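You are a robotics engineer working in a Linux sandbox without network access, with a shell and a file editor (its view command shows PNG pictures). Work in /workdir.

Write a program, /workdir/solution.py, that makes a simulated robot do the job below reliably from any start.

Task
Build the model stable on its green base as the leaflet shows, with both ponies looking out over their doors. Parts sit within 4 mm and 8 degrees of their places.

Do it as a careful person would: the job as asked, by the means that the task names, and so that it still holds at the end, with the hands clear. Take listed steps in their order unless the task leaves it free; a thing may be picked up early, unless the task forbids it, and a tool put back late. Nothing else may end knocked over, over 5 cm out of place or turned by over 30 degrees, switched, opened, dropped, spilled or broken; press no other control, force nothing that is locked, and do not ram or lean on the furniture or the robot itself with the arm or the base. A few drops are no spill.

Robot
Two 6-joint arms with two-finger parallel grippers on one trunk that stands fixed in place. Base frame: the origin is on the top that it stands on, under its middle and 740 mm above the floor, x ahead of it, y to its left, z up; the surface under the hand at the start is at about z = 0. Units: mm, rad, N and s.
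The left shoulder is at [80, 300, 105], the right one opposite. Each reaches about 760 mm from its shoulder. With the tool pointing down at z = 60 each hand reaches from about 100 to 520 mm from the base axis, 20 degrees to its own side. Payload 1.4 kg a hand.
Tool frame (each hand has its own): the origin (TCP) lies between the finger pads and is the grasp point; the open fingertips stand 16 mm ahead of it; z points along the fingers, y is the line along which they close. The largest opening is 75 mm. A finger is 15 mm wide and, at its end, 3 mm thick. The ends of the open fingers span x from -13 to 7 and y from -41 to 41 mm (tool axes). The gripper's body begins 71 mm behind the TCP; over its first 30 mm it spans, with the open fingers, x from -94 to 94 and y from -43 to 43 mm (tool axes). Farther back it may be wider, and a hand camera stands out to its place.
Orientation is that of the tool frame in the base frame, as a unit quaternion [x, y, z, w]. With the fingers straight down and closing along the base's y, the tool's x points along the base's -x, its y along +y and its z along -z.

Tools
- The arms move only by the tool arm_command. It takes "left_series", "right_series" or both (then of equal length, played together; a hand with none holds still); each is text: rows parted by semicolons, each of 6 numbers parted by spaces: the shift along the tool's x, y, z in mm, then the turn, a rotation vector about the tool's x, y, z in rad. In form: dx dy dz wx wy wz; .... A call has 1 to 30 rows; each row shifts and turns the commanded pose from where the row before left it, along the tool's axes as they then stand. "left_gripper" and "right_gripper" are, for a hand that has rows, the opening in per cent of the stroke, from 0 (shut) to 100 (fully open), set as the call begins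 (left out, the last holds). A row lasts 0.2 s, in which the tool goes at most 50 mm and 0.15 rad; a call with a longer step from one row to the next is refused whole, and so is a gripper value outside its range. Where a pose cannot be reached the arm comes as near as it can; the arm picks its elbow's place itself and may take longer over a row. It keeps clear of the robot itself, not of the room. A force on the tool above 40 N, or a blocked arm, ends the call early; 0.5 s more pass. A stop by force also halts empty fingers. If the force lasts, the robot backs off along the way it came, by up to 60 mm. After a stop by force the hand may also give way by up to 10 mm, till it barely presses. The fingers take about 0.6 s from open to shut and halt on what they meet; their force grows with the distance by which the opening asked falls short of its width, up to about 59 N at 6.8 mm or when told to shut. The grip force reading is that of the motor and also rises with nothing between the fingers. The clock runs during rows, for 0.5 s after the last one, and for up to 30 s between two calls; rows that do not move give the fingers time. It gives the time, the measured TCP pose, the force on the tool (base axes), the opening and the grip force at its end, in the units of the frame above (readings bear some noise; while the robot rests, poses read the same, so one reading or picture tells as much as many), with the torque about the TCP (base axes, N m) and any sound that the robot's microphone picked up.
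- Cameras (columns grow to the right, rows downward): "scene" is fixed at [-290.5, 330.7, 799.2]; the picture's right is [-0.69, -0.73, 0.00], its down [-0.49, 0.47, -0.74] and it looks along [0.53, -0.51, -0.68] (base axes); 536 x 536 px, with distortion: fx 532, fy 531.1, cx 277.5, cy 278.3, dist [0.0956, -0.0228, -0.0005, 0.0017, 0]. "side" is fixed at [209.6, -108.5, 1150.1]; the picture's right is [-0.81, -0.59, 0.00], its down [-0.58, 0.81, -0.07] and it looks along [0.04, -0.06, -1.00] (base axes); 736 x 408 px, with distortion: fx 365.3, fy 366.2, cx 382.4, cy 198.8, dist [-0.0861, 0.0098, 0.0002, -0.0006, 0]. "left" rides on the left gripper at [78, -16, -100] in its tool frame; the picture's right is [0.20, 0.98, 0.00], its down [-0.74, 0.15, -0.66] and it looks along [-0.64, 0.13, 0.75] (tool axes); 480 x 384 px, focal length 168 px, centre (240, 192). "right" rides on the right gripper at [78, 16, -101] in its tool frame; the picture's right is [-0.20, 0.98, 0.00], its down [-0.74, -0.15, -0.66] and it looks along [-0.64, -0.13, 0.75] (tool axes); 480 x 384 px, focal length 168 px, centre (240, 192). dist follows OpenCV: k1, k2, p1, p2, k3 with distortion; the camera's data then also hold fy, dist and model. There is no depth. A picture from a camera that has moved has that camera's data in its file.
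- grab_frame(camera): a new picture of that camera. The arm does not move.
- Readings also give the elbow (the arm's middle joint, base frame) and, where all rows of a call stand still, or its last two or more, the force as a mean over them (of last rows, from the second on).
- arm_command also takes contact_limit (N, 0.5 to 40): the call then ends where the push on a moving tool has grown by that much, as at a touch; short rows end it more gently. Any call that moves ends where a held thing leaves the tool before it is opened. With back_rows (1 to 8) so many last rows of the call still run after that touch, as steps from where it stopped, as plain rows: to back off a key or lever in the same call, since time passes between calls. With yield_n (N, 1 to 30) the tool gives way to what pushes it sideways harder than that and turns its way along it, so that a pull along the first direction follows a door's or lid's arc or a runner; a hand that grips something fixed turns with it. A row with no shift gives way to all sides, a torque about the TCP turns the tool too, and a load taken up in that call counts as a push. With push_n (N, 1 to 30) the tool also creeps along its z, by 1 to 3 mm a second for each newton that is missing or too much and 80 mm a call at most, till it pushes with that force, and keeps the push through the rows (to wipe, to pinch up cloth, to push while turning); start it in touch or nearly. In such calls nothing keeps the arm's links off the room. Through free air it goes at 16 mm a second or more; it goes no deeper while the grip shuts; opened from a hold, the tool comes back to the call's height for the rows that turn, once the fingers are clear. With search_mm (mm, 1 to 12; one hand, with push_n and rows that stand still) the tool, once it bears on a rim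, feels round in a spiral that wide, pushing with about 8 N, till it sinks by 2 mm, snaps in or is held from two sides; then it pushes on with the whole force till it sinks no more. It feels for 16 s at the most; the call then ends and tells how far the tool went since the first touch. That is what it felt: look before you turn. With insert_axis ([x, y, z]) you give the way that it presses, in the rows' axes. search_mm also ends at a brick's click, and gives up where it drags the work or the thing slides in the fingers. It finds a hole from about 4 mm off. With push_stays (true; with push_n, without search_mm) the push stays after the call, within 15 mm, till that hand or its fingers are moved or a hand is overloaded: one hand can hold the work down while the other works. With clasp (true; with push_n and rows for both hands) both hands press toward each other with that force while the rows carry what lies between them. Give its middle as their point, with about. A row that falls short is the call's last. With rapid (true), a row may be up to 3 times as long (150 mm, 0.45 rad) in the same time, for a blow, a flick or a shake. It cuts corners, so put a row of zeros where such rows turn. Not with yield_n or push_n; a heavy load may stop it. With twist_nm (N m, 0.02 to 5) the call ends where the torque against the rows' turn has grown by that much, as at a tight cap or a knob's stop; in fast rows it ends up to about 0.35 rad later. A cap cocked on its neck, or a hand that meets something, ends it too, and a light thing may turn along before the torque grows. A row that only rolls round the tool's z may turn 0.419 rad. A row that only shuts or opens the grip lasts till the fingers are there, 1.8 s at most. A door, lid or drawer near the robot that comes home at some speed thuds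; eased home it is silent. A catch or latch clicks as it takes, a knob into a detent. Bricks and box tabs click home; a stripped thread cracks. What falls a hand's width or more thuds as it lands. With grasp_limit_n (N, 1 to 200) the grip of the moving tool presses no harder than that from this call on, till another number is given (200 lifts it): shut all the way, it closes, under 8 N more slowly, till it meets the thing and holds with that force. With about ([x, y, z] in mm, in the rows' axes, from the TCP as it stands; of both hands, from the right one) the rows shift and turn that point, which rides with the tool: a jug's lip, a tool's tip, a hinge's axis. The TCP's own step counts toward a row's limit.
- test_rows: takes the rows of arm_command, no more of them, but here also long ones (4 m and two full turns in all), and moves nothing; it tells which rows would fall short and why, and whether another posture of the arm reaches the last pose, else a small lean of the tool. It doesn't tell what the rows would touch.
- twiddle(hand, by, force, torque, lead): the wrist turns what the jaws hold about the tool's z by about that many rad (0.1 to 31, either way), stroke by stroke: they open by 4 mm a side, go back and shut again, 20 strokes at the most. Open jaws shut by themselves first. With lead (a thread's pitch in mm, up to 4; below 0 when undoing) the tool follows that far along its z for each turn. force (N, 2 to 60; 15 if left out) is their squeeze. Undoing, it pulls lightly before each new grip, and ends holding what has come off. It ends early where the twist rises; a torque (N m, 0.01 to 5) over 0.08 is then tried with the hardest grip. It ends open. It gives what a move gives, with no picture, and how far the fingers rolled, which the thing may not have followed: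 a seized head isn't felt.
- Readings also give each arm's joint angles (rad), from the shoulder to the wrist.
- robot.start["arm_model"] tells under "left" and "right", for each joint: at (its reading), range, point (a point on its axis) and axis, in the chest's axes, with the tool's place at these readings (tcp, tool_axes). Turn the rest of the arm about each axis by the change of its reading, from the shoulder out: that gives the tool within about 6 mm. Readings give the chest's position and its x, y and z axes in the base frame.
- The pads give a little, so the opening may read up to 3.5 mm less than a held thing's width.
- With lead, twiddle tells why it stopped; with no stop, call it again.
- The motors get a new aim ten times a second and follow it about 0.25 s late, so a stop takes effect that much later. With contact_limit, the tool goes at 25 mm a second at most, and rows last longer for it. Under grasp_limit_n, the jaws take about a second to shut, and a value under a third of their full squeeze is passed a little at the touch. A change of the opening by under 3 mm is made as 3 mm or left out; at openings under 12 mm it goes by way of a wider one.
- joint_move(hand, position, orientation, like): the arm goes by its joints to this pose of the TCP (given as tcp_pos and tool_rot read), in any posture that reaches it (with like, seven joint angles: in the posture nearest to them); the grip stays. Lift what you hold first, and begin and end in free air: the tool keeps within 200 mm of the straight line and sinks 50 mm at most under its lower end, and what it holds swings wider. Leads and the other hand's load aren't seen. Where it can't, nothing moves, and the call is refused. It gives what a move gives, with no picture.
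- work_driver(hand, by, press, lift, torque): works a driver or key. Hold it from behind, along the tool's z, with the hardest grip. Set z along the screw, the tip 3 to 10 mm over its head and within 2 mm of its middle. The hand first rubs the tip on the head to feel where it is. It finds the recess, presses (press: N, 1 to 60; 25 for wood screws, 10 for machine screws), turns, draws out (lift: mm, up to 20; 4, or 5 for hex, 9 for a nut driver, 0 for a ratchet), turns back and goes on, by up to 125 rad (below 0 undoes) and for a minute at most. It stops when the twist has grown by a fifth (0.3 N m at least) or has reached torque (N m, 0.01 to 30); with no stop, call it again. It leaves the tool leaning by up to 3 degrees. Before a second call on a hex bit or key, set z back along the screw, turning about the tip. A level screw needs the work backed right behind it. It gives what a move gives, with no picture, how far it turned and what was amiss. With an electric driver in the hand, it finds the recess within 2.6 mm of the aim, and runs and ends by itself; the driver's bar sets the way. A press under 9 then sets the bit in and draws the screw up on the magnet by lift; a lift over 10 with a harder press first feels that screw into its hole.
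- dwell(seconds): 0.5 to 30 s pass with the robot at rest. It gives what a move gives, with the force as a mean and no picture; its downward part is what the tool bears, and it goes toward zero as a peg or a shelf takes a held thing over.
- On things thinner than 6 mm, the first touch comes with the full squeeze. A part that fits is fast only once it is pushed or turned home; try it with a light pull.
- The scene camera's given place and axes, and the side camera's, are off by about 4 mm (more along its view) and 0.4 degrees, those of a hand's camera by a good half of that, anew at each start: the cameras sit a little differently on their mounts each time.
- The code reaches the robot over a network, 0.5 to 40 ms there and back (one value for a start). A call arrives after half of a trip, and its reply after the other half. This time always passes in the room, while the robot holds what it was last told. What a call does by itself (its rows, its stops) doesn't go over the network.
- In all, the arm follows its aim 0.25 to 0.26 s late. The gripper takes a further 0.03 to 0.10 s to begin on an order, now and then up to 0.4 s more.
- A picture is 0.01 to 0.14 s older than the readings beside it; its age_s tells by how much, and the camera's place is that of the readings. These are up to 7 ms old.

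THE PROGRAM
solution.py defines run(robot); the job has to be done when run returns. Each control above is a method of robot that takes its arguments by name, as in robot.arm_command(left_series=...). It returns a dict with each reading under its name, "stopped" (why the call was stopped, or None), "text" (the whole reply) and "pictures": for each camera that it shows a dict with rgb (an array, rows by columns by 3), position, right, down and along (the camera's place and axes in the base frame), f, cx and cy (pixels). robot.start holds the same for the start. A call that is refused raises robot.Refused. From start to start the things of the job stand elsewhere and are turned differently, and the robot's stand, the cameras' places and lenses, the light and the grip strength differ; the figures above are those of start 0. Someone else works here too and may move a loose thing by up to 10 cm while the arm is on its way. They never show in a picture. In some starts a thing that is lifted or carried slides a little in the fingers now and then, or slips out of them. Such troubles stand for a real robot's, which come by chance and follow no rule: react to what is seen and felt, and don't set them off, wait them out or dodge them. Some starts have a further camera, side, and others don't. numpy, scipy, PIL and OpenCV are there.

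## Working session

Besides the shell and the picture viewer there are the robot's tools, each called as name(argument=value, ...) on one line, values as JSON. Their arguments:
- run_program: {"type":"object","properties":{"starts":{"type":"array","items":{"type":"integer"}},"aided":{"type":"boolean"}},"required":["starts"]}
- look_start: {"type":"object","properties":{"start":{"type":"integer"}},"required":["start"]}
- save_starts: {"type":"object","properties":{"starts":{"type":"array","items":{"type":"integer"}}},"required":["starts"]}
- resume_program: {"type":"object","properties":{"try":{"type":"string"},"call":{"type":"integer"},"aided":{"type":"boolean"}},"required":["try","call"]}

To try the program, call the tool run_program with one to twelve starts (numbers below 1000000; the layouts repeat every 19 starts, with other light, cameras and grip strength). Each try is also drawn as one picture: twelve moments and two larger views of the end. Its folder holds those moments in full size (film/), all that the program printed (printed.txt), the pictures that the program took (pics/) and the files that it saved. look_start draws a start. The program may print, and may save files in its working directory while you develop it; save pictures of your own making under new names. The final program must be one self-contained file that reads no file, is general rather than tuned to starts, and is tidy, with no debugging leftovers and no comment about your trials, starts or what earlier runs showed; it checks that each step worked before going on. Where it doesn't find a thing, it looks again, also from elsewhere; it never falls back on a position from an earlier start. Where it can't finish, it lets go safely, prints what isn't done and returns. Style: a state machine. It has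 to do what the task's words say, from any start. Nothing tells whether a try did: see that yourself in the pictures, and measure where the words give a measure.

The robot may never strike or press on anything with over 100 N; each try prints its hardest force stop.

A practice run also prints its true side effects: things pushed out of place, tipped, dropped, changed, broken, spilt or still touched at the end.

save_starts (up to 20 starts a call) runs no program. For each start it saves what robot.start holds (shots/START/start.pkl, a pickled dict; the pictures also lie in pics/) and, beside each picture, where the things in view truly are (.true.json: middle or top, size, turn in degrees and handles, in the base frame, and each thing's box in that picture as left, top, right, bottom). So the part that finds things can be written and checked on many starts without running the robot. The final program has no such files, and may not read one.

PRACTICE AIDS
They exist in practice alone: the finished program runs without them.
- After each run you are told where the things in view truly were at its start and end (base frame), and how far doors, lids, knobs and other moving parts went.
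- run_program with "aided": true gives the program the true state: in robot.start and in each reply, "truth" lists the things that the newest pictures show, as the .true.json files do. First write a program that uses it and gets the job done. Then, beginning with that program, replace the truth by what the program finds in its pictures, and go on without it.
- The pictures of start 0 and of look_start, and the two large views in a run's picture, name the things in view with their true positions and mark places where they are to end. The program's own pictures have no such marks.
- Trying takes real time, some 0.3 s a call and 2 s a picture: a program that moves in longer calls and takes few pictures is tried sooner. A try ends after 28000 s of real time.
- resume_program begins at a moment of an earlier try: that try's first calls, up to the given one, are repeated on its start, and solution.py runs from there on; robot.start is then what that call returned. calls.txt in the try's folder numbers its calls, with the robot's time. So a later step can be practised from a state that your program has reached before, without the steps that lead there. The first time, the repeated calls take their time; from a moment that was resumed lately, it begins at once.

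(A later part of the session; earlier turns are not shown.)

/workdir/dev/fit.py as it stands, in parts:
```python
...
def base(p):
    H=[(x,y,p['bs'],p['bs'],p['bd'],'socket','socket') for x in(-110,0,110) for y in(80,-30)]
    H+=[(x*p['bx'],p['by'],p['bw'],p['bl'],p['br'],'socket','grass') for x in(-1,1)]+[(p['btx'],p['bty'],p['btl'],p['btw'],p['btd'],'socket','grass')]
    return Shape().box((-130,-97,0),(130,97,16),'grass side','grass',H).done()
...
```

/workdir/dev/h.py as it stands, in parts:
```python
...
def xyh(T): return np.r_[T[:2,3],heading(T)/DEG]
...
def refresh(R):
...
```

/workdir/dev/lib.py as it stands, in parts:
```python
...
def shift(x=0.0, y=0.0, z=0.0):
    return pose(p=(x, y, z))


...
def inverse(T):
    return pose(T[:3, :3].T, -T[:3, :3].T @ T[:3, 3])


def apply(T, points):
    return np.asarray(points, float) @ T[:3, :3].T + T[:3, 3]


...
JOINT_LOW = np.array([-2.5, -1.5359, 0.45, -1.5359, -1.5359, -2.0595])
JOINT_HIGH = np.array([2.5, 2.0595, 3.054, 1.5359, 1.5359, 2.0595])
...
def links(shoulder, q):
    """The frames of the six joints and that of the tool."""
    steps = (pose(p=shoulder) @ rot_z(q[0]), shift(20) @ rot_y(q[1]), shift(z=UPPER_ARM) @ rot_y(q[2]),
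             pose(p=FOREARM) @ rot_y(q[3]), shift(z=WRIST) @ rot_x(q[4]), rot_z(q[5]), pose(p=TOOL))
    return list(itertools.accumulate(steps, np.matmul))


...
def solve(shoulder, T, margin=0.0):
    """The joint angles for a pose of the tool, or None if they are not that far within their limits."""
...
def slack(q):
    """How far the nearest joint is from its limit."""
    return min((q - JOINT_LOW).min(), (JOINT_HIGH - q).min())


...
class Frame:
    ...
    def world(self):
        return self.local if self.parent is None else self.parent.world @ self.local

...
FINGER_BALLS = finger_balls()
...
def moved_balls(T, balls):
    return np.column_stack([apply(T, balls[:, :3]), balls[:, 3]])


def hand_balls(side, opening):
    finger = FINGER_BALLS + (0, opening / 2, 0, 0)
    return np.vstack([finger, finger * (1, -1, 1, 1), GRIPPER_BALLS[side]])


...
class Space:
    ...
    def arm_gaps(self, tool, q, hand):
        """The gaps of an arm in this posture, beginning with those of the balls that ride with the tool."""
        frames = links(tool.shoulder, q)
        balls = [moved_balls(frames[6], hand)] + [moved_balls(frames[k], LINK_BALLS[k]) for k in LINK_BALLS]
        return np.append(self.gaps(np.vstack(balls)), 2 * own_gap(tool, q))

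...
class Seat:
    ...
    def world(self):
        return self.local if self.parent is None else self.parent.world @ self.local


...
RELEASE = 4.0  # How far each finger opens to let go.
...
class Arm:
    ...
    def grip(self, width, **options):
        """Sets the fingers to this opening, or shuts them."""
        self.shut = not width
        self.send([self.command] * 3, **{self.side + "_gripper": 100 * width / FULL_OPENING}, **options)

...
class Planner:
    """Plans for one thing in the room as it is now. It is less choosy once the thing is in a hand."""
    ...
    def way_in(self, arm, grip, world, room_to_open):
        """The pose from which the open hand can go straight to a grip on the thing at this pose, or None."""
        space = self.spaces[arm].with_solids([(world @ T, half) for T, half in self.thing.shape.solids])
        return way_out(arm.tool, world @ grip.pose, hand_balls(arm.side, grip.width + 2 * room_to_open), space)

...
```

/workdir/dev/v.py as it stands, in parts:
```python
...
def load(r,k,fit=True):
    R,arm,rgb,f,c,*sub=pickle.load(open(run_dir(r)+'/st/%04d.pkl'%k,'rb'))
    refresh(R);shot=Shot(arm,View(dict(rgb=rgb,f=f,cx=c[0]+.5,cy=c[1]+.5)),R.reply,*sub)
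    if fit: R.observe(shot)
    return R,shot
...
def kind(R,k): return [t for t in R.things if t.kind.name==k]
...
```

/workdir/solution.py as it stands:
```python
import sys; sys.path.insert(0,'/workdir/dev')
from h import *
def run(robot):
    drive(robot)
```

```bash
cd /workdir && cat > tmp/why.py <<'E'
import sys
from h import *
from fake import *
def why(P,arm,grip,room_to_open,poses):
    hand=hand_balls(arm.side,grip.width+2*room_to_open)
    for T in poses:
        q=solve(arm.tool.shoulder,T@grip.pose,-9)
        if q is None: return 'far'
        if slack(q)<P.least[0]: return 'j%d%s'%(np.argmin(np.minimum(q-JOINT_LOW,JOINT_HIGH-q))+1,' %.2f'%slack(q))
        g=P.spaces[arm].arm_gaps(arm.tool,q,hand);nf=2*len(FINGER_BALLS)
        if g[:nf].min()<P.least[1]: return 'fing %.0f'%g[:nf].min()
        if g[-1]<P.least[2]: return 'own %.0f'%(g[-1]/2)
        if g[nf:].min()<P.least[2]: return 'body%d %.0f'%(g[nf:].argmin(),g[nf:].min())
    return 'OK'
if __name__=='__main__':
  for n in map(int,sys.argv[1].split(',')):
    job=pickle.load(open('/workdir/tmp/fakejob%d.pkl'%n,'rb'));R=refresh(job.room);t=job.thing;P=Planner(R,t);g=job.goal
    print(n,t.name,xyh(t.world),'goal',xyh(g.world),'base',xyh(R.base.world))
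    for arm in R.arms:
        d=t.seat.depth if t.seat else 0
        print(arm.side,'take',[why(P,arm,gr,t.kind.room,[t.world,shift(z=d+8)@t.world])+('' if P.way_in(arm,gr,t.world,t.kind.room) is not None else '*') for gr in t.kind.grips])
        print(arm.side,'set',[why(P,arm,gr,RELEASE,[shift(z=z)@g.world for z in (0,g.depth+14)]) for gr in t.kind.grips])
E
./r tmp/why.py 0,2,18,9,11
```

```text
0 grey pony [ 115.  -405.2 -141.9] goal [ 323.2 -183.2  -99.1] base [ 264.9 -199.2   -9.1]
left take ['far*', 'far*', 'far*', 'far*', 'far*', 'far*', 'far*', 'far*', 'far*', 'far*', 'far*', 'far*']
left set ['far', 'far', 'far', 'far', 'OK', 'OK', 'j6 -0.34', 'far', 'far', 'far', 'far', 'far']
right take ['own -13', 'own -13', 'own -15', 'own -16', 'own -15*', 'j6 -0.07*', 'own -14', 'own -16', 'own -15', 'own -13', 'j6 -0.07*', 'j6 -0.30*']
right set ['OK', 'j6 0.04', 'j6 -0.06', 'j6 -0.17', 'j6 -0.29', 'j6 -0.41', 'OK', 'OK', 'OK', 'OK', 'OK', 'OK']
2 trough [ 154.1 -221.9  140.6] goal [ 238.   270.4 -155.6] base [ 317.8  227.5 -155.6]
left take ['j6 -0.32*', 'far*', 'far*', 'far*', 'far*', 'far*', 'fing -26', 'fing -20', 'far*', 'far*', 'fing -9*', 'fing -13*', 'j6 -0.15*', 'far*', 'far*', 'far*']
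left set ['j6 -0.32', 'j6 -0.45', 'j6 -0.56', 'j6 -0.66', 'OK', 'OK', 'OK', 'OK', 'OK', 'OK', 'OK', 'OK', 'OK', 'j6 -0.04', 'j6 -0.20', 'j6 -0.35']
right take ['own -15', 'own -12*', 'own -12', 'j6 -0.09*', 'j6 -0.79*', 'j6 -0.87*', 'j6 -0.92*', 'j6 -0.96*', 'own -7', 'own -10', 'own -10*', 'own -10*', 'own -46', 'own -64', 'own -53*', 'own -50*']
right set ['far', 'far', 'far', 'far', 'far', 'far', 'far', 'far', 'far', 'far', 'far', 'far', 'far', 'far', 'far', 'far']
18 grey pony [ 142.2 -207.8 -120. ] goal [224.6 129.5  96.2] base [ 276.6  160.3 -173.8]
left take ['far*', 'far*', 'far*', 'fing -30', 'fing -16', 'fing -1', 'j6 -0.30*', 'j6 -0.34*', 'far*', 'far*', 'far*', 'far*']
left set ['j6 -0.21', 'j6 -0.30', 'j6 -0.40', 'j6 -0.50', 'j6 -0.59', 'j6 -0.68', 'OK', 'OK', 'OK', 'OK', 'OK', 'OK']
right take ['j6 -0.64*', 'j6 -0.78*', 'j6 -0.86*', 'j6 -0.92*', 'j6 -0.95*', 'j6 -0.99*', 'own -19', 'own -33', 'own -48', 'own -62', 'own -51*', 'own -49*']
right set ['far', 'j4 -0.09', 'OK', 'OK', 'OK', 'OK', 'j6 -0.53', 'j6 -0.56', 'j6 -0.60', 'j6 -0.64', 'far', 'far']
9 vane [ 479.3 -101.9   24.1] goal [ 367.1 -238.   144.6] base [ 381.6 -217.7  144.6]
left take ['far*', 'far*', 'far*', 'far*', 'far*', 'far*', 'far*', 'far*', 'far*', 'far*', 'far*', 'far*', 'far*', 'far*']
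left set ['far', 'far', 'far', 'far', 'far', 'far', 'far', 'far', 'far', 'far', 'far', 'far', 'far', 'far']
right take ['far*', 'body30 3', 'body30 -18', 'body30 -13', 'body27 -2', 'body30 -15', 'body30 -16', 'j6 -1.06*', 'j6 -1.06*', 'far*', 'far*', 'far*', 'far*', 'far*']
right set ['j4 -0.18', 'j4 -0.35', 'j4 -0.53', 'j4 -0.69', 'j4 -0.88', 'far', 'far', 'j4 -0.26', 'j4 -0.11', 'j4 0.04', 'j4 0.02', 'OK', 'OK', 'OK']
11 vane [467.1 -88.7  -1.3] goal [ 322.8 -224.2  152.3] base [ 334.5 -202.1  152.3]
left take ['far*', 'far*', 'far*', 'far*', 'OK*', 'OK', 'body30 0', 'far*', 'far*', 'far*', 'far*', 'far*', 'far*', 'far*']
left set ['far', 'far', 'far', 'far', 'far', 'far', 'far', 'far', 'far', 'far', 'far', 'far', 'far', 'far']
right take ['j4 -0.03*', 'OK', 'OK', 'OK', 'OK', 'OK', 'OK', 'j6 -0.53*', 'j6 -0.57*', 'j6 -0.62*', 'far*', 'far*', 'far*', 'far*']
right set ['j6 -0.20', 'j4 -0.32', 'j4 -0.48', 'j4 -0.61', 'j4 -0.74', 'j4 -0.88', 'j4 -1.00', 'j4 -0.20', 'j4 -0.07', 'j4 -0.07', 'j4 0.03', 'OK', 'OK', 'OK']
```

```bash
cd /workdir && ls runs/ | tail -20; ls runs/027*; ls tmp/*.py | head -80; cat runs/027*/solution.py 2>/dev/null | head -50; python - <<'E'
import pickle
d=pickle.load(open('/workdir/tmp/selfhit.pkl','rb'))
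print(type(d),len(d));print(d[:3] if isinstance(d,list) else d)
E
```

```text
019_start4
020_start2
020_start4
021_start2
021_start4
022_start4
023_start4
024_start4
025_start2
026_start100
026_start101
026_start102
026_start104
026_start105
026_start106
026_start107
026_start108
026_start109
026_start111
027_start0
calls.txt
film
film.png
map.pkl
pics
printed.txt
solution.py
tmp/c2.py
tmp/c3.py
tmp/c4.py
tmp/carve.py
tmp/cb.py
tmp/f1.py
tmp/f2.py
tmp/f3.py
tmp/f4.py
tmp/g1.py
tmp/g2.py
tmp/k0.py
tmp/k1.py
tmp/lf.py
tmp/m1.py
tmp/mk.py
tmp/mont.py
tmp/p1.py
tmp/p2.py
tmp/p3.py
tmp/p4.py
tmp/rect.py
tmp/s1.py
tmp/s2.py
tmp/s3.py
tmp/s4.py
tmp/s5.py
tmp/s6.py
tmp/show.py
tmp/slips.py
tmp/stub.py
tmp/t.py
tmp/v1.py
tmp/why.py
tmp/zoom.py
import sys
sys.path.insert(0,'/workdir/dev')
from h import *
def run(robot):
    rng=np.random.default_rng(0);out=[]
    for n in range(500):
        side='right' if n%4 else 'left';S=SHOULDERS[side]
        q0=read_angles(robot.start,side);T0=read_pose(robot.start,side)
        while True:
            if n%5==0: # toward the trunk
                p=np.array([rng.uniform(0,80),rng.uniform(-60,60),rng.uniform(30,250)])
            else:
                b=rng.uniform(-1.5,1.5);r=rng.uniform(20,110);p=S*[1,1,0]+[r*np.cos(b),r*np.sin(b),rng.uniform(20,260)]
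            w=p-S
            T=flat(p[0],p[1],np.arctan2(w[1],w[0])+rng.uniform(-2,2)*rng.random(),p[2])@rot_y(np.pi-rng.uniform(-.3,.9))@rot_x(rng.normal()*.2)
            q=solve(S,T,.03)
            if q is not None: break
        qs=[q0+(q-q0)*t for t in np.r_[np.linspace(0,.55,5)[1:],np.linspace(.55,1,27)[1:]]]
        Ts=[T0]+[forward(S,x) for x in qs]
        series=';'.join(' '.join('%.5f'%v for v in untwist(inverse(A)@B)) for A,B in zip(Ts,Ts[1:]))
        try: r=robot.test_rows(**{side+'_series':series});text=r['text']
        except robot.Refused as e: text='REFUSED '+str(e)
        out.append((side,qs,text))
        if n<4: print(text[:600])
    pickle.dump(out,open('map.pkl','wb'))
<class 'tuple'> 2
([('right', array([ 1.03286673, -0.56605705,  2.34399523,  1.27399968,  0.07521606,
        0.04047928]), array([ 1.01346715, -0.54690018,  2.3239869 ,  1.27687969,  0.07356741,
        0.03984493])), ('right', array([ 1.34713572, -0.52957559,  2.2758726 ,  1.46498378,  0.03141416,
       -0.29906423]), array([ 1.32225303, -0.51145332,  2.25750306,  1.46425888,  0.03061066,
       -0.29337295])), ('right', array([-0.10778457, -0.48599046,  2.51240489,  1.31500218,  0.39557115,
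        0.77023959]), array([-0.10552907, -0.46800996,  2.48875759,  1.31714592,  0.38770354,
        0.75549892])), ('left', array([-0.06994719, -0.41215402,  2.39437082,  1.38253928, -0.28174657,
       -1.58366313]), array([-0.06889233, -0.3974052 ,  2.37518748,  1.38320495, -0.27666602,
       -1.55646127])), ('right', array([ 0.71425102, -0.61464264,  2.33668817,  1.35345218, -0.17969214,
       -0.4042433 ]), array([ 0.70182977, -0.59597966,  2.31821813,  1.35472993, -0.17673507,
       -0.39700027])), ('right', array([1.50679038, 0.07859703, 1.78363302, 1.39549964, 0.54834486,
       1.42197825]), array([1.47334097, 0.08677972, 1.77256429, 1.39618079, 0.53583551,
       1.39037824])), ('right', array([ 0.38459142, -0.6156611 ,  2.32416579,  1.26363993, -0.15013504,
       -0.19627189]), array([ 0.37601192, -0.5914328 ,  2.30049702,  1.26734866, -0.14697501,
       -0.19162862])), ('left', array([ 0.83836528, -0.69549778,  2.29500181,  1.3755761 , -0.10878993,
       -0.06401039]), array([ 0.81944149, -0.67013927,  2.27246827,  1.37659053, -0.10609694,
       -0.06284887])), ('right', array([-0.74384752, -0.51672361,  2.29805904,  1.49020975,  0.36899738,
        1.31514246]), array([-0.72958304, -0.49850148,  2.27892108,  1.48899315,  0.36178234,
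        1.2903566 ])), ('right', array([-0.47884866, -0.33474076,  2.33397971,  1.24347395,  0.01135421,
        0.0125353 ]), array([-0.47010237, -0.32076134,  2.31522709,  1.24674633,  0.01093916,
        0.01243606])), ('right', array([ 1.48991017, -0.16878535,  2.20900991,  0.55888883, -0.09158318,
       -0.03960014]), array([ 1.4638276 , -0.15797504,  2.1927886 ,  0.57416085, -0.09017793,
       -0.03877939])), ('left', array([ 0.65499989, -0.48637708,  2.49109906,  1.24290417,  0.29841408,
        0.8301292 ]), array([ 0.64265278, -0.46915106,  2.46869019,  1.24621587,  0.29308441,
        0.81446977])), ('right', array([ 0.95114396, -0.75780086,  2.30013614,  1.45085275, -0.16940015,
       -0.65261596]), array([ 0.93142467, -0.73262596,  2.2789519 ,  1.45033257, -0.16610146,
       -0.63881004])), ('right', array([-0.26596492, -0.36471006,  2.43328856,  1.25392951,  0.04962461,
        0.67573555]), array([-0.26044107, -0.34844357,  2.41028053,  1.25738629,  0.04839071,
        0.66230113])), ('right', array([-1.26192347, -0.6427496 ,  2.42874168,  1.33877406, -0.54126594,
       -0.99497711]), array([-1.23689434, -0.62132784,  2.40627631,  1.34049186, -0.53083875,
       -0.97524452])), ('right', array([ 0.86442061, -0.31689864,  2.35605057,  1.28677711,  0.03731365,
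        0.06453127]), array([ 0.84613371, -0.30061102,  2.33321813,  1.28975337,  0.03626379,
        0.06330139])), ('right', array([ 0.93339879, -1.03165083,  2.39769461,  1.42124066,  0.09158323,
        0.31091857]), array([ 0.91620955, -1.00419245,  2.3770598 ,  1.42132916,  0.08966088,
        0.30526719])), ('right', array([-0.09170296, -0.33713659,  2.23925829,  1.49247558, -0.05603463,
       -0.12529935]), array([-0.08963844, -0.3211019 ,  2.21975641,  1.49111275, -0.0551277 ,
       -0.12258706])), ('left', array([ 1.17649534, -0.67236465,  2.32366565,  1.46089249,  0.27538092,
        0.81522429]), array([ 1.1505986 , -0.64806543,  2.3009982 ,  1.46002105,  0.269623  ,
        0.79715385])), ('right', array([ 1.60241754, -0.06038583,  2.04260504,  0.59381739,  0.08426874,
        0.01643058]), array([ 1.57483916, -0.05163877,  2.02954457,  0.60822055,  0.08260607,
        0.01626736])), ('right', array([-1.47016307, -0.7420216 ,  2.42735117,  1.48193856, -0.53044674,
       -1.14580182]), array([-1.44316009, -0.72035184,  2.40655166,  1.48091737, -0.52097848,
       -1.12475675])), ('left', array([-1.28314076, -0.24137437,  2.38432166,  1.1240585 , -0.29748406,
       -0.25245335]), array([-1.25701943, -0.22740542,  2.36180482,  1.13014614, -0.29114346,
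       -0.24752378])), ('right', array([ 0.67000521, -0.74464578,  2.31546481,  1.40913756, -0.041549  ,
       -0.32345593]), array([ 0.6552433 , -0.71807801,  2.29251895,  1.40951414, -0.04088455,
       -0.31607602])), ('left', array([-0.13644184, -0.64891166,  2.36357604,  1.16962799,  0.34577924,
        0.53145418]), array([-0.13339137, -0.62284729,  2.33778299,  1.17564487,  0.33778496,
        0.51844597])), ('right', array([ 0.43830312, -0.39505248,  2.41310608,  1.28433888,  0.11820625,
       -0.65720345]), array([ 0.43046594, -0.37971683,  2.39256662,  1.28692499,  0.11583297,
       -0.64507803])), ('right', array([ 0.09417622, -0.57806771,  2.33391484,  1.41390225, -0.09245481,
        0.02524486]), array([ 0.09218509, -0.55415184,  2.30946488,  1.41418506, -0.09056929,
        0.02481835])), ('right', array([ 1.65551398,  0.25528062,  1.73264971,  1.21243317,  0.24043899,
       -0.23432754]), array([ 1.62545592,  0.25874406,  1.72453237,  1.21633196,  0.23583429,
       -0.22992197])), ('left', array([-6.91618457e-01, -5.54228885e-01,  2.45488420e+00,  1.22159846e+00,
       -1.19949231e-03, -1.92196748e-01]), array([-6.77331094e-01, -5.33419443e-01,  2.43041918e+00,  1.22577198e+00,
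       -9.27486791e-04, -1.88425188e-01])), ('right', array([ 1.23437654, -0.3281706 ,  2.33508884,  1.32276242,  0.04343363,
       -0.26343315]), array([ 1.21115888, -0.31352105,  2.31524926,  1.3247185 ,  0.04238717,
       -0.25830915])), ('right', array([ 0.71941876, -0.93185578,  2.38215773,  1.30136028,  0.19548121,
        0.23397354]), array([ 0.70620849, -0.90625309,  2.36181182,  1.30367796,  0.19162688,
        0.22975296])), ('right', array([ 0.40181331, -0.47309867,  2.27617795,  1.40451312, -0.01014686,
       -0.11369211]), array([ 0.39341587, -0.45347185,  2.25505301,  1.40497246, -0.01018212,
       -0.11111199])), ('right', array([-0.42473243, -0.66657304,  2.36502271,  1.30777216, -0.19124307,
       -0.52836608]), array([-0.41681439, -0.64628063,  2.34536104,  1.30993048, -0.18796716,
       -0.51859266])), ('left', array([-0.82811614, -0.66978174,  2.37374856,  1.19898028,  0.1004698 ,
       -0.03614003]), array([-0.81060535, -0.64605719,  2.35049503,  1.20372655,  0.09857416,
       -0.03562398])), ('right', array([-0.29546718, -0.19193269,  2.32648853,  1.1774422 ,  0.00707816,
       -0.09086395]), array([-0.28895838, -0.17831655,  2.30428807,  1.18275579,  0.00667467,
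       -0.08877184])), ('right', array([-1.11869967, -0.4782436 ,  2.43934997,  1.28740283, -0.27896454,
       -0.86941782]), array([-1.09509666, -0.45891989,  2.41525194,  1.2903037 , -0.27337264,
       -0.8510742 ])), ('left', array([ 0.74703966, -0.39345776,  2.28946387,  1.45187027,  0.01616552,
        0.23960109]), array([ 0.73215048, -0.37704393,  2.26970199,  1.45126232,  0.01607948,
        0.23464614])), ('right', array([ 0.75573185, -0.32761621,  2.46064784,  1.30288944,  0.2254928 ,
        0.40560637]), array([ 0.74102597, -0.31240058,  2.43755412,  1.30531394,  0.22081971,
        0.39775636])), ('right', array([-0.95526187, -0.96173864,  2.36175518,  1.45124243,  0.12845514,
        0.42959016]), array([-0.93372748, -0.93032264,  2.33777554,  1.45067871,  0.12532298,
        0.42015266])), ('left', array([-0.3357374 , -1.04149796,  2.42162665,  1.23524304, -0.1605331 ,
       -0.27406036]), array([-0.32930275, -1.01232185,  2.39926201,  1.23890127, -0.1571393 ,
       -0.26889943])), ('right', array([ 0.38437846, -0.67803783,  2.36725242,  1.43982856,  0.39846097,
        1.24482927]), array([ 0.37739828, -0.65715489,  2.34718368,  1.43957141,  0.39083222,
        1.22181178])), ('right', array([-1.26877065, -0.95568349,  2.30303623,  1.47666254, -0.62008621,
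       -0.67102783]), array([-1.24501045, -0.92963772,  2.28416159,  1.47572046, -0.60877503,
       -0.65841988])), ('right', array([ 1.52952603,  0.13705086,  1.79173117,  0.87148949, -0.29519863,
       -0.11539454]), array([ 1.50274573,  0.14247463,  1.7828592 ,  0.88125582, -0.2902072 ,
       -0.11323886])), ('left', array([-1.37928439, -0.42444483,  2.35228954,  1.35289614, -0.02066103,
        0.67212803]), array([-1.35471754, -0.40894682,  2.3331728 ,  1.35411712, -0.02007913,
        0.65986278])), ('right', array([ 1.3560897 , -0.27881847,  2.41272212,  1.27805739,  0.4422099 ,
        1.57551641]), array([ 1.33007295, -0.26483915,  2.39100002,  1.28091465,  0.43344154,
        1.54522317])), ('right', array([-1.15937567, -0.96178865,  2.37423252,  1.28687391, -0.40660743,
       -0.7551123 ]), array([-1.13681047, -0.93461891,  2.35325378,  1.2895609 , -0.39898232,
       -0.7403934 ])), ('right', array([-1.10440073, -0.93454941,  2.35338326,  1.46289934, -0.51952439,
       -0.79594349]), array([-1.0824738 , -0.90738104,  2.33240197,  1.46217265, -0.50952536,
       -0.7801306 ])), ('right', array([-0.86639868, -0.13900088,  2.356638  ,  1.12313867,  0.24788247,
        0.16251903]), array([-0.84845201, -0.1270282 ,  2.3347297 ,  1.12934767,  0.24255876,
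        0.15933071])), ('right', array([-0.14022238, -0.36211585,  2.47285295,  1.3008455 ,  0.59027325,
        1.53137593]), array([-0.13744758, -0.3471075 ,  2.45082057,  1.30317276,  0.57907774,
        1.5030301 ])), ('right', array([ 1.37092966, -0.28330202,  2.51475982,  0.25017028, -0.21751106,
       -0.10020247]), array([ 1.3446263 , -0.2692361 ,  2.49106704,  0.27287944, -0.21353803,
       -0.09813204])), ('right', array([ 0.23460061, -0.49391057,  2.27137179,  1.40312764, -0.13039381,
       -0.16194456]), array([ 0.23024352, -0.47577711,  2.25237964,  1.40356938, -0.1281033 ,
       -0.15868168])), ('right', array([-0.59644475, -0.52932053,  2.43181712,  1.3747732 ,  0.28429319,
        0.72943586]), array([-0.58403244, -0.50934585,  2.40836756,  1.37582341,  0.27822301,
        0.71462511])), ('left', array([ 1.47704417, -0.69751859,  2.36759127,  1.37440594,  0.02350021,
       -0.33551342]), array([ 1.45132418, -0.67783077,  2.34887142,  1.37521238,  0.02329764,
       -0.32991415])), ('right', array([ 0.76917518, -0.29705338,  2.30433128,  1.30243718,  0.01985623,
       -0.12205214]), array([ 0.75140485, -0.27970667,  2.28057289,  1.30532566,  0.0191163 ,
       -0.11903533])), ('right', array([1.39550411, 0.32994997, 1.72189829, 1.02219837, 0.30022338,
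       0.99164341]), array([1.3652164 , 0.3324632 , 1.71241993, 1.03101928, 0.29340741,
       0.97013421])), ('left', array([ 0.62056227, -0.53641763,  2.38403049,  1.37897247,  0.36532457,
        1.06873129]), array([ 0.6068097 , -0.51508812,  2.36004438,  1.37989055,  0.35760187,
        1.04512308])), ('right', array([-1.07933442, -0.28663419,  2.32061235,  1.28553558, -0.04577094,
       -0.16253745]), array([-1.05389284, -0.26953105,  2.29647336,  1.28881917, -0.04497673,
       -0.15857423])), ('right', array([ 1.15011255, -0.99511248,  2.35365274,  1.28154993, -0.13014333,
       -0.36428768]), array([ 1.12889351, -0.96833353,  2.33383688,  1.28423598, -0.12794267,
       -0.35738357])), ('left', array([ 0.47049742, -0.45032192,  2.33221145,  1.41694863,  0.26706832,
        0.92981762]), array([ 0.45928839, -0.4295092 ,  2.30775456,  1.41704334,  0.26110093,
        0.9078011 ])), ('right', array([-1.06950292, -0.68852697,  2.28839148,  1.35100951,  0.02007561,
       -0.0470818 ]), array([-1.04692961, -0.66480199,  2.26745305,  1.35257908,  0.01940853,
       -0.04594986])), ('right', array([-0.14202369, -0.75490938,  2.46309435,  1.34508028,  0.54459602,
        1.35907251]), array([-0.13892753, -0.73030988,  2.43900358,  1.34673923,  0.53318934,
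        1.33135349])), ('right', array([ 0.85166027, -0.53364144,  2.34076247,  1.35173953, -0.15282239,
       -0.42023302]), array([ 0.83284156, -0.51178592,  2.31725164,  1.35339796, -0.14967293,
       -0.41069184])), ('right', array([-1.51331987, -0.29480159,  2.32334028,  1.22765865, -0.21245228,
        0.10882529]), array([-1.48447592, -0.28078429,  2.30372331,  1.23141669, -0.20865038,
        0.10689597])), ('left', array([ 0.43002029, -1.02571977,  2.43418499,  1.44255349, -0.15171499,
       -0.3086616 ]), array([ 0.42137438, -0.99685439,  2.41157303,  1.44212902, -0.14849486,
       -0.30281925])), ('right', array([ 1.28229157,  0.35713491,  1.76415116,  1.15689024, -0.25634131,
        0.65912599]), array([ 1.25816604,  0.35879972,  1.75512935,  1.16198916, -0.25170782,
        0.64676992])), ('right', array([ 1.09847054, -0.74827086,  2.28940398,  1.43798976,  0.08470944,
        0.05550276]), array([ 1.07413993, -0.72162213,  2.26704012,  1.437722  ,  0.08255422,
        0.05441957])), ('right', array([-0.42559606, -0.71873495,  2.31431673,  1.47325168,  0.0377236 ,
        0.07776448]), array([-0.41630541, -0.69385701,  2.29237647,  1.47224155,  0.03666498,
< truncated lines 221-2561 >
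...  2.33733993,  0.4589195 , -0.30423714,
       -0.21007726])), ('left', array([-1.59085257, -0.29641197,  2.35981513,  0.43835245, -0.3109932 ,
       -0.21431169])), ('right', array([ 0.76854404, -0.86196774,  2.17729806,  1.3993227 ,  0.27807937,
        0.2168319 ])), ('right', array([ 0.7829354 , -0.88673134,  2.19414791,  1.39881724,  0.28357175,
        0.22080767])), ('right', array([ 0.79732676, -0.91149494,  2.21099777,  1.39831177,  0.28906413,
        0.22478343])), ('right', array([ 0.81171812, -0.93625854,  2.22784763,  1.39780631,  0.29455651,
        0.22875919])), ('right', array([ 0.82610948, -0.96102214,  2.24469749,  1.39730085,  0.3000489 ,
        0.23273495])), ('right', array([ 0.84050084, -0.98578573,  2.26154734,  1.39679538,  0.30554128,
        0.23671072])), ('right', array([-1.21372939, -0.55196246,  2.25000432,  1.41985565, -0.15047661,
       -0.37615757])), ('right', array([-1.2452611 , -0.57767209,  2.27481246,  1.4196972 , -0.15405289,
       -0.38603842])), ('right', array([-1.2767928 , -0.60338173,  2.29962059,  1.41953875, -0.15762917,
       -0.39591928])), ('right', array([-0.99202961, -0.66690877,  2.25091012,  1.32177014, -0.01656907,
       -0.13012922])), ('right', array([-1.01255185, -0.68970417,  2.27065087,  1.31963331, -0.01666692,
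       -0.13294052])), ('right', array([-1.0330741 , -0.71249957,  2.29039163,  1.31749648, -0.01676477,
       -0.13575183])), ('left', array([ 0.71778318, -0.29120109,  2.24118876,  1.3560077 , -0.01832566,
        0.18575349])), ('left', array([ 0.73477292, -0.3082941 ,  2.26351785,  1.3544884 , -0.01902981,
        0.1903763 ])), ('left', array([ 0.75176265, -0.32538712,  2.28584694,  1.3529691 , -0.01973396,
        0.19499911])), ('right', array([ 1.51037038, -0.12874244,  1.83496406,  1.00169189, -0.17410727,
       -0.40096916])), ('right', array([ 1.53828842, -0.13941121,  1.84513488,  0.99380186, -0.17712544,
       -0.40855536])), ('right', array([ 1.56620647, -0.15007997,  1.8553057 ,  0.98591184, -0.18014362,
       -0.41614157])), ('right', array([ 0.6004266 , -0.74971955,  2.5533682 ,  1.05157152,  0.0476335 ,
        0.58064081])), ('right', array([ 0.61207396, -0.77324794,  2.57828793,  1.04419765,  0.04880389,
        0.5919379 ])), ('right', array([ 0.62372131, -0.79677634,  2.60320765,  1.03682379,  0.04997428,
        0.60323498])), ('right', array([-0.36005159, -0.77769956,  2.44489333,  1.24267101,  0.45565326,
        0.63050723])), ('right', array([-0.36794105, -0.80383803,  2.46962502,  1.23875187,  0.46564624,
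        0.64383637])), ('right', array([-0.37583051, -0.8299765 ,  2.4943567 ,  1.23483272,  0.47563923,
        0.6571655 ])), ('left', array([ 0.05909572, -0.2485749 ,  2.25837924,  1.29741543, -0.05238863,
       -0.02749161])), ('left', array([ 0.06068756, -0.26467145,  2.28111018,  1.29452644, -0.05388905,
       -0.02785375])), ('left', array([ 0.06227941, -0.28076801,  2.30384113,  1.29163745, -0.05538948,
       -0.0282159 ])), ('right', array([ 0.09584999, -0.28628155,  2.18732813,  1.47309274, -0.03504562,
       -0.11583524])), ('right', array([ 0.09746497, -0.29987976,  2.20405117,  1.47396843, -0.03547794,
       -0.11811937])), ('right', array([ 0.09907995, -0.31347797,  2.22077422,  1.47484412, -0.03591026,
       -0.1204035 ])), ('right', array([ 1.47053102,  0.08810477,  1.7235626 ,  1.23426544, -0.08855466,
       -0.55244294])), ('right', array([ 1.49822319,  0.08134254,  1.73181537,  1.23063257, -0.09000902,
       -0.56304292])), ('right', array([ 1.52591535,  0.07458032,  1.74006813,  1.22699971, -0.09146339,
       -0.57364289])), ('right', array([-0.90748813, -0.24317668,  2.3375143 ,  1.18325856,  0.20984587,
        0.34971807])), ('right', array([-0.92589972, -0.25700165,  2.3585983 ,  1.17838206,  0.2142985 ,
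        0.35660303])), ('right', array([-0.94431131, -0.27082663,  2.37968229,  1.17350555,  0.21875114,
        0.36348799])), ('left', array([-0.67728665, -0.46612212,  2.26819498,  1.2789383 ,  0.12143877,
        0.36864492])), ('left', array([-0.69328288, -0.48781122,  2.29170497,  1.27553789,  0.12406319,
        0.37775611])), ('left', array([-0.7092791 , -0.50950031,  2.31521495,  1.27213748,  0.12668761,
        0.38686729])), ('right', array([-0.89154128, -0.54581132,  2.29808502,  1.30543295, -0.0980156 ,
       -0.35295437])), ('right', array([-0.9100034 , -0.56612408,  2.31879291,  1.30296118, -0.09978319,
       -0.36033384])), ('right', array([-0.92846553, -0.58643685,  2.3395008 ,  1.30048942, -0.10155079,
       -0.36771332])), ('right', array([ 0.29912704, -0.54556307,  2.21444325,  1.41921441,  0.04490395,
        0.0741763 ])), ('right', array([ 0.30462418, -0.56433163,  2.23199691,  1.41908584,  0.04597827,
        0.07544911])), ('right', array([ 0.31012133, -0.58310019,  2.24955057,  1.41895727,  0.04705259,
        0.07672193])), ('right', array([ 0.31561847, -0.60186876,  2.26710423,  1.4188287 ,  0.04812691,
        0.07799474])), ('right', array([ 0.32111562, -0.62063732,  2.2846579 ,  1.41870013,  0.04920123,
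        0.07926755])), ('right', array([ 0.32661276, -0.63940588,  2.30221156,  1.41857157,  0.05027555,
        0.08054037])), ('right', array([ 1.39731662, -0.05221149,  2.12622905,  0.65078657,  0.01956209,
        0.03161285])), ('right', array([ 1.42577869, -0.06240489,  2.1434137 ,  0.63489381,  0.02020497,
        0.03211745])), ('right', array([ 1.45424076, -0.07259829,  2.16059835,  0.61900105,  0.02084785,
        0.03262204])), ('left', array([-0.14772195, -0.304097  ,  2.13597266,  1.48286636, -0.12104581,
       -0.70880591])), ('left', array([-0.15035036, -0.31819568,  2.1520774 ,  1.48403857, -0.12356282,
       -0.72200855])), ('left', array([-0.15297878, -0.33229436,  2.16818215,  1.48521077, -0.12607983,
       -0.73521119])), ('left', array([-0.1556072 , -0.34639304,  2.18428689,  1.48638298, -0.12859684,
       -0.74841383])), ('left', array([-0.15823561, -0.36049172,  2.20039164,  1.48755518, -0.13111385,
       -0.76161647])), ('left', array([-0.16086403, -0.3745904 ,  2.21649638,  1.48872739, -0.13363086,
       -0.77481911])), ('right', array([-0.30293949, -0.49297202,  2.25642399,  1.34425036,  0.01059897,
        0.02915458])), ('right', array([-0.31078155, -0.51655233,  2.28076985,  1.3421952 ,  0.01116198,
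        0.02971153])), ('right', array([-0.3186236 , -0.54013263,  2.3051157 ,  1.34014004,  0.01172499,
        0.03026849])), ('right', array([ 0.64359182, -1.04144521,  2.49634681,  1.29419316,  0.38764716,
        0.60703121])), ('right', array([ 0.65745426, -1.0739161 ,  2.52274274,  1.29131389,  0.39637287,
        0.62013869])), ('right', array([ 0.67131671, -1.10638699,  2.54913866,  1.28843461,  0.40509858,
        0.63324617])), ('right', array([-1.22956465, -0.69667131,  2.30404616,  1.40049286,  0.31572461,
        1.2583295 ])), ('right', array([-1.25303219, -0.71830297,  2.32329756,  1.40000957,  0.32193027,
        1.2820389 ])), ('right', array([-1.27649973, -0.73993464,  2.34254896,  1.39952627,  0.32813593,
        1.3057483 ])), ('left', array([-1.42660842,  0.21155909,  1.59134853,  1.24432103,  0.06052164,
       -0.535623  ])), ('left', array([-1.45346836,  0.20723073,  1.59713408,  1.24097343,  0.06144486,
       -0.54554427])), ('left', array([-1.48032831,  0.20290238,  1.60291963,  1.23762583,  0.06236808,
       -0.55546555])), ('left', array([-1.50718826,  0.19857403,  1.60870518,  1.23427823,  0.06329129,
       -0.56538683])), ('left', array([-1.53404821,  0.19424567,  1.61449073,  1.23093062,  0.06421451,
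       -0.57530811])), ('left', array([-1.56090816,  0.18991732,  1.62027629,  1.22758302,  0.06513773,
       -0.58522938])), ('right', array([-0.33888482, -0.76633867,  2.23181926,  1.35120647, -0.06427885,
       -0.07138658])), ('right', array([-0.34834392, -0.79927537,  2.25748202,  1.34917281, -0.06570586,
       -0.07351793])), ('right', array([-0.35780303, -0.83221207,  2.28314478,  1.34713915, -0.06713288,
       -0.07564929])), ('right', array([-0.76147789, -0.54252867,  2.26376909,  1.37740292, -0.32624857,
       -0.40591567])), ('right', array([-0.77580496, -0.56089181,  2.28191356,  1.37649925, -0.33209582,
       -0.41359386])), ('right', array([-0.79013203, -0.57925494,  2.30005803,  1.37559559, -0.33794308,
       -0.42127204])), ('right', array([-0.38285968, -0.66117414,  2.34412482,  1.2812383 , -0.0813258 ,
        0.08515251])), ('right', array([-0.39202004, -0.68703276,  2.36881345,  1.27785426, -0.08295116,
        0.08697945])), ('right', array([-0.40118039, -0.71289137,  2.39350209,  1.27447022, -0.08457653,
        0.08880639])), ('left', array([-0.43955368, -0.41857052,  2.20479112,  1.43125239,  0.13501868,
        0.18735163])), ('left', array([-0.4482032 , -0.43581859,  2.22324898,  1.43145835,  0.13749413,
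        0.19135646])), ('left', array([-0.45685272, -0.45306666,  2.24170683,  1.43166431,  0.13996958,
        0.19536129])), ('right', array([ 1.51917134, -0.45807961,  2.11893608,  0.7373163 ,  0.19542745,
        0.38140174])), ('right', array([ 1.54778512, -0.47519059,  2.13468013,  0.72426755,  0.1993538 ,
        0.38849566])), ('right', array([ 1.57639889, -0.49230157,  2.15042418,  0.71121881,  0.20328014,
        0.39558959])), ('right', array([ 1.60501266, -0.50941255,  2.16616823,  0.69817007,  0.20720649,
        0.40268352])), ('right', array([ 1.63362643, -0.52652354,  2.18191228,  0.68512132,  0.21113283,
        0.40977745])), ('right', array([ 1.66224021, -0.54363452,  2.19765634,  0.67207258,  0.21505918,
        0.41687137])), ('right', array([ 1.07499317, -0.8146209 ,  2.03534468,  1.4910456 , -0.15860833,
       -0.06555398])), ('right', array([ 1.09519094, -0.8384874 ,  2.0495049 ,  1.49227804, -0.16139003,
       -0.06692868])), ('right', array([ 1.1153887 , -0.8623539 ,  2.06366511,  1.49351049, -0.16417173,
       -0.06830339])), ('right', array([ 1.13558647, -0.88622041,  2.07782533,  1.49474293, -0.16695343,
       -0.0696781 ])), ('right', array([ 1.15578424, -0.91008691,  2.09198554,  1.49597537, -0.16973513,
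       -0.0710528 ])), ('right', array([ 1.175982  , -0.93395341,  2.10614576,  1.49720782, -0.17251684,
       -0.07242751])), ('right', array([-0.27355228, -0.54775454,  2.3045468 ,  1.16046507, -0.11911949,
        0.01591894])), ('right', array([-0.28048135, -0.57210002,  2.32947574,  1.15395332, -0.12175139,
        0.01613766])), ('right', array([-0.28741043, -0.5964455 ,  2.35440468,  1.14744156, -0.12438329,
        0.01635638])), ('left', array([ 0.69463394, -0.32631799,  2.27102099,  1.28625357, -0.25301722,
       -0.07311926])), ('left', array([ 0.70905924, -0.34202839,  2.29121504,  1.28349112, -0.2584462 ,
       -0.07437228])), ('left', array([ 0.72348454, -0.35773878,  2.3114091 ,  1.28072866, -0.26387518,
       -0.07562529])), ('right', array([ 0.26596926, -0.12647485,  2.29678882,  1.10748397, -0.24260381,
       -0.06785322])), ('right', array([ 0.27146266, -0.13869165,  2.31835438,  1.10067483, -0.24753794,
       -0.06945341])), ('right', array([ 0.27695607, -0.15090845,  2.33991994,  1.0938657 , -0.25247207,
       -0.0710536 ])), ('right', array([ 1.58778977,  0.1229704 ,  1.71766006,  1.08581443,  0.20813897,
       -0.04901089])), ('right', array([ 1.62015676,  0.11636843,  1.72646858,  1.07884024,  0.21264789,
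       -0.05015917])), ('right', array([ 1.65252375,  0.10976646,  1.7352771 ,  1.07186605,  0.21715681,
       -0.05130746])), ('right', array([-1.4630501 ,  0.03068667,  2.19072644,  1.32743705, -0.22131279,
       -0.56263887])), ('right', array([-1.49094158,  0.02283652,  2.20783074,  1.32556954, -0.22528257,
       -0.57343202])), ('right', array([-1.51883305,  0.01498638,  2.22493503,  1.32370203, -0.22925236,
       -0.58422518])), ('right', array([-1.54672453,  0.00713623,  2.24203932,  1.32183452, -0.23322214,
       -0.59501834])), ('right', array([-1.57461600e+00, -7.13918121e-04,  2.25914361e+00,  1.31996701e+00,
       -2.37191928e-01, -6.05811497e-01])), ('right', array([-1.60250748, -0.00856407,  2.2762479 ,  1.3180995 , -0.24116171,
       -0.61660465])), ('left', array([-0.23218172, -0.74017888,  2.27133892,  1.31238842,  0.32349438,
        0.45165828])), ('left', array([-0.23716593, -0.76653523,  2.293344  ,  1.30996285,  0.33045538,
        0.46201294])), ('left', array([-0.24215014, -0.79289158,  2.31534909,  1.30753728,  0.33741638,
        0.47236759])), ('right', array([ 0.54125916, -0.50713013,  2.21929642,  1.40189897, -0.13484545,
       -0.22075376])), ('right', array([ 0.55314584, -0.52839358,  2.2400946 ,  1.40136074, -0.13759345,
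       -0.22584008])), ('right', array([ 0.56503252, -0.54965703,  2.26089278,  1.4008225 , -0.14034144,
       -0.23092639])), ('right', array([-0.06850663, -0.72331403,  2.30656264,  1.33634023,  0.02654918,
        0.80455562])), ('right', array([-0.0700956 , -0.7472658 ,  2.32744434,  1.3345021 ,  0.0273353 ,
        0.82090642])), ('right', array([-0.07168457, -0.77121757,  2.34832603,  1.33266397,  0.02812143,
        0.83725722])), ('right', array([1.53473661, 0.2158439 , 1.64468862, 1.00158545, 0.23946031,
       0.11534561])), ('right', array([1.56364531, 0.21150199, 1.65144693, 0.99354391, 0.24422096,
       0.11739847])), ('right', array([1.592554  , 0.20716009, 1.65820524, 0.98550238, 0.24898162,
       0.11945134])), ('right', array([1.6214627 , 0.20281818, 1.66496355, 0.97746084, 0.25374227,
       0.1215042 ])), ('right', array([1.65037139, 0.19847628, 1.67172186, 0.9694193 , 0.25850292,
       0.12355706])), ('right', array([1.67928008, 0.19413437, 1.67848017, 0.96137776, 0.26326357,
       0.12560993])), ('left', array([ 0.30072231, -0.5538803 ,  2.32179229,  1.41787738,  0.32077693,
        0.87876902])), ('left', array([ 0.30670407, -0.57307541,  2.34179686,  1.41781707,  0.32674436,
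        0.89597272])), ('left', array([ 0.31268583, -0.59227052,  2.36180144,  1.41775676,  0.3327118 ,
        0.91317641])), ('right', array([ 0.33233822, -0.51817727,  2.26983762,  1.20115003, -0.34256672,
       -0.42440979])), ('right', array([ 0.34046684, -0.54239123,  2.29452069,  1.19549738, -0.35088218,
       -0.43525529])), ('right', array([ 0.34859545, -0.56660518,  2.31920376,  1.18984473, -0.35919763,
       -0.44610079])), ('right', array([-1.18747444, -0.76240084,  2.2675416 ,  1.4540687 , -0.59485842,
       -0.89267134])), ('right', array([-1.21480507, -0.78998107,  2.28991692,  1.45470987, -0.6081771 ,
       -0.91322221])), ('right', array([-1.24213571, -0.81756129,  2.31229224,  1.45535103, -0.62149577,
       -0.93377308])), ('right', array([-1.8116252 , -0.32058858,  2.41255481,  1.33414512, -0.5152109 ,
       -1.03229653])), ('right', array([-1.85139614, -0.3373126 ,  2.43712033,  1.33213858, -0.52620782,
       -1.05499961])), ('right', array([-1.89116708, -0.35403663,  2.46168585,  1.33013204, -0.53720474,
       -1.07770269]))])
```

```bash
cd /workdir && cat > tmp/t.py <<'E'
from why import *
hits,free=pickle.load(open('/workdir/tmp/selfhit.pkl','rb'))
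print(len(hits),len(free))
def parts(side,q):
    fr=links(np.array([0,0,105.]),q);b=moved_balls(fr[6],OPEN_HANDS[side]);al=apply(inverse(fr[1]),b[:,:3]);z=al[:,2].copy();al[:,2]-=np.clip(al[:,2],0,UPPER_ARM)
    d1=norm(al,axis=1)-b[:,3];d2=norm(np.maximum(abs(b[:,:3])-(40,100,52),0),axis=1)-b[:,3];k=d1.argmin();return d1.min(),k,z[k],al[k,:2],d2.min(),d2.argmin(),OPEN_HANDS[side][k]
for n in (0,2,18):
    job=pickle.load(open('/workdir/tmp/fakejob%d.pkl'%n,'rb'));R=refresh(job.room);t=job.thing;arm=R.arms[1]
    for gr in t.kind.grips:
        q=solve(arm.tool.shoulder,t.world@gr.pose,0.03)
        if q is not None:
            p=parts('right',q)
            if p[0]>25: print(n,np.round(q,2).tolist(),*map(fmt,p))
print('hits')
for s,q,q0 in hits:
    p=parts(s,q)
    if abs(q[5])>1.1 and q[2]>1.9 and p[4]>12: print(s[0],np.round(q,2).tolist(),*map(fmt,p))
E
./r tmp/t.py
```

```text
385 1845
0 [-1.56, -0.42, 2.51, 1.16, -0.14, 0.91] 40.36 63 -14.18 [48.3 14.5] -2.93 43 [-2.0 -52.5 -66.0 12.0]
0 [-1.39, -0.54, 2.53, 1.16, 0.0, 1.08] 36.34 63 -16.90 [43.5 12.6] -2.93 43 [-2.0 -52.5 -66.0 12.0]
0 [-1.17, -0.62, 2.54, 1.17, 0.17, 1.3] 33.62 63 -19.59 [40.2 9.2] -2.93 43 [-2.0 -52.5 -66.0 12.0]
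0 [-0.92, -0.63, 2.54, 1.22, 0.35, 1.55] 32.60 63 -22.04 [38.5 4.2] -2.93 43 [-2.0 -52.5 -66.0 12.0]
0 [-0.68, -0.55, 2.54, 1.29, 0.51, 1.84] 33.65 63 -23.89 [38.9 -1.4] -2.93 43 [-2.0 -52.5 -66.0 12.0]
0 [-0.47, -0.52, 2.56, 1.18, 0.16, -1.13] 34.67 30 -19.32 [40.2 -13.6] -2.93 9 [-21.5 52.5 -66.0 12.0]
0 [-0.68, -0.61, 2.55, 1.19, -0.0, -1.35] 33.42 30 -18.16 [40.3 -10.4] -2.93 9 [-21.5 52.5 -66.0 12.0]
0 [-0.93, -0.62, 2.54, 1.23, -0.17, -1.6] 34.11 30 -17.12 [42.4 -6.2] -2.93 9 [-21.5 52.5 -66.0 12.0]
0 [-1.18, -0.56, 2.52, 1.29, -0.34, -1.86] 36.18 27 -18.65 [39.7 16.6] -2.93 9 [-37.0 51.1 -54.0 10.7]
2 [1.05, -0.57, 2.63, 1.08, -0.0, -1.4] 38.28 30 -37.20 [31.2 -13.2] -5.05 19 [-21.5 52.5 -66.0 12.0]
2 [0.81, -0.58, 2.61, 1.12, -0.17, -1.64] 36.90 31 -32.75 [34.7 10.7] -2.08 19 [-41.0 52.5 -66.0 12.0]
2 [0.57, -0.51, 2.59, 1.18, -0.33, -1.9] 36.76 31 -26.64 [38.4 13.9] 2.90 19 [-41.0 52.5 -66.0 12.0]
2 [0.37, -0.49, 2.59, 1.04, 0.0, 1.06] 42.39 63 -36.83 [38.5 11.1] 18.35 54 [-2.0 -52.5 -66.0 12.0]
2 [0.58, -0.58, 2.61, 1.05, 0.17, 1.26] 39.38 63 -39.18 [32.5 7.2] 14.17 54 [-2.0 -52.5 -66.0 12.0]
2 [0.82, -0.59, 2.62, 1.09, 0.35, 1.5] 38.85 63 -41.39 [29.5 1.8] 9.75 57 [-2.0 -52.5 -66.0 12.0]
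2 [1.06, -0.53, 2.62, 1.16, 0.51, 1.78] 39.04 64 -33.49 [32.5 -20.7] 4.13 57 [-21.5 -52.5 -66.0 12.0]
18 [0.92, -0.17, 2.34, 1.14, 0.02, -0.12] 29.91 98 55.85 [50.9 -1.5] 10.11 0 [85.0 16.0 -108.5 21.0]
hits
l [-0.07, -0.41, 2.39, 1.38, -0.28, -1.58] 42.76 23 -11.43 [49.8 -6.3] 26.49 0 [-2.0 48.9 -42.0 8.7]
r [-0.74, -0.52, 2.3, 1.49, 0.37, 1.32] 44.84 43 -13.18 [38.3 -25.3] 41.13 34 [3.5 -40.8 -4.0 2.9]
r [-1.47, -0.74, 2.43, 1.48, -0.53, -1.15] 43.31 29 41.88 [41.6 36.4] 19.24 34 [-2.0 52.5 -66.0 12.0]
r [0.38, -0.68, 2.37, 1.44, 0.4, 1.24] 41.15 51 -6.94 [34.7 -29.7] 42.20 34 [1.4 -43.9 -21.0 5.1]
r [-0.14, -0.75, 2.46, 1.35, 0.54, 1.36] 39.92 63 10.30 [44.8 -26.3] 22.36 34 [-2.0 -52.5 -66.0 12.0]
r [1.26, -0.54, 2.39, 1.33, -0.21, -1.26] 44.50 23 -9.59 [52.3 1.4] 12.59 0 [-2.0 48.9 -42.0 8.7]
l [0.87, -0.33, 2.36, 1.4, 0.35, 1.51] 46.42 54 -14.58 [50.6 -7.4] 18.48 34 [-0.2 -46.3 -31.0 6.8]
r [1.17, -0.65, 2.47, 1.45, 0.62, 1.23] 43.15 63 34.05 [37.0 -40.9] 46.48 13 [-2.0 -52.5 -66.0 12.0]
l [0.05, -0.44, 2.45, 1.45, -0.7, -1.65] 41.23 29 15.95 [44.3 29.6] 18.82 0 [-2.0 52.5 -66.0 12.0]
l [-1.79, -0.2, 1.96, 1.18, -0.08, 1.23] 176.85 63 54.33 [186.4 30.5] 138.88 34 [-2.0 -52.5 -66.0 12.0]
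l [-1.74, -0.28, 2.4, 0.67, -0.53, -1.45] 163.63 29 -58.07 [164.6 19.9] 92.25 29 [-2.0 52.5 -66.0 12.0]
r [-0.73, -0.39, 2.45, 1.2, -0.17, -1.17] 48.13 29 -8.48 [59.5 -1.3] 16.48 9 [-2.0 52.5 -66.0 12.0]
l [0.4, -0.52, 2.37, 1.44, 0.49, 1.54] 44.78 54 -6.69 [43.9 -26.2] 41.08 34 [-0.2 -46.3 -31.0 6.8]
r [1.73, -0.98, 2.46, 1.33, 0.51, 1.26] 41.49 63 10.73 [45.4 -28.3] 28.43 34 [-2.0 -52.5 -66.0 12.0]
r [0.01, -0.67, 2.48, 1.43, -0.61, -1.25] 40.31 29 28.85 [35.9 38.1] 23.72 0 [-2.0 52.5 -66.0 12.0]
r [1.55, -0.55, 2.43, 1.4, 0.52, 1.25] 43.30 63 24.23 [47.1 -29.0] 17.57 0 [-2.0 -52.5 -66.0 12.0]
r [0.37, -0.74, 2.46, 1.42, 0.6, 1.32] 40.54 63 25.78 [39.8 -34.3] 36.56 34 [-2.0 -52.5 -66.0 12.0]
r [-1.65, -0.64, 2.36, 1.43, -0.36, -1.11] 43.84 17 -4.26 [37.2 31.4] 33.28 34 [1.4 43.9 -21.0 5.1]
r [0.14, -0.55, 2.45, 1.46, -0.64, -1.43] 39.91 29 29.08 [40.0 33.1] 26.80 0 [-2.0 52.5 -66.0 12.0]
r [-1.3, -0.76, 2.36, 1.4, 0.33, 1.33] 42.90 54 -8.60 [46.7 -14.7] 33.70 34 [-0.2 -46.3 -31.0 6.8]
```

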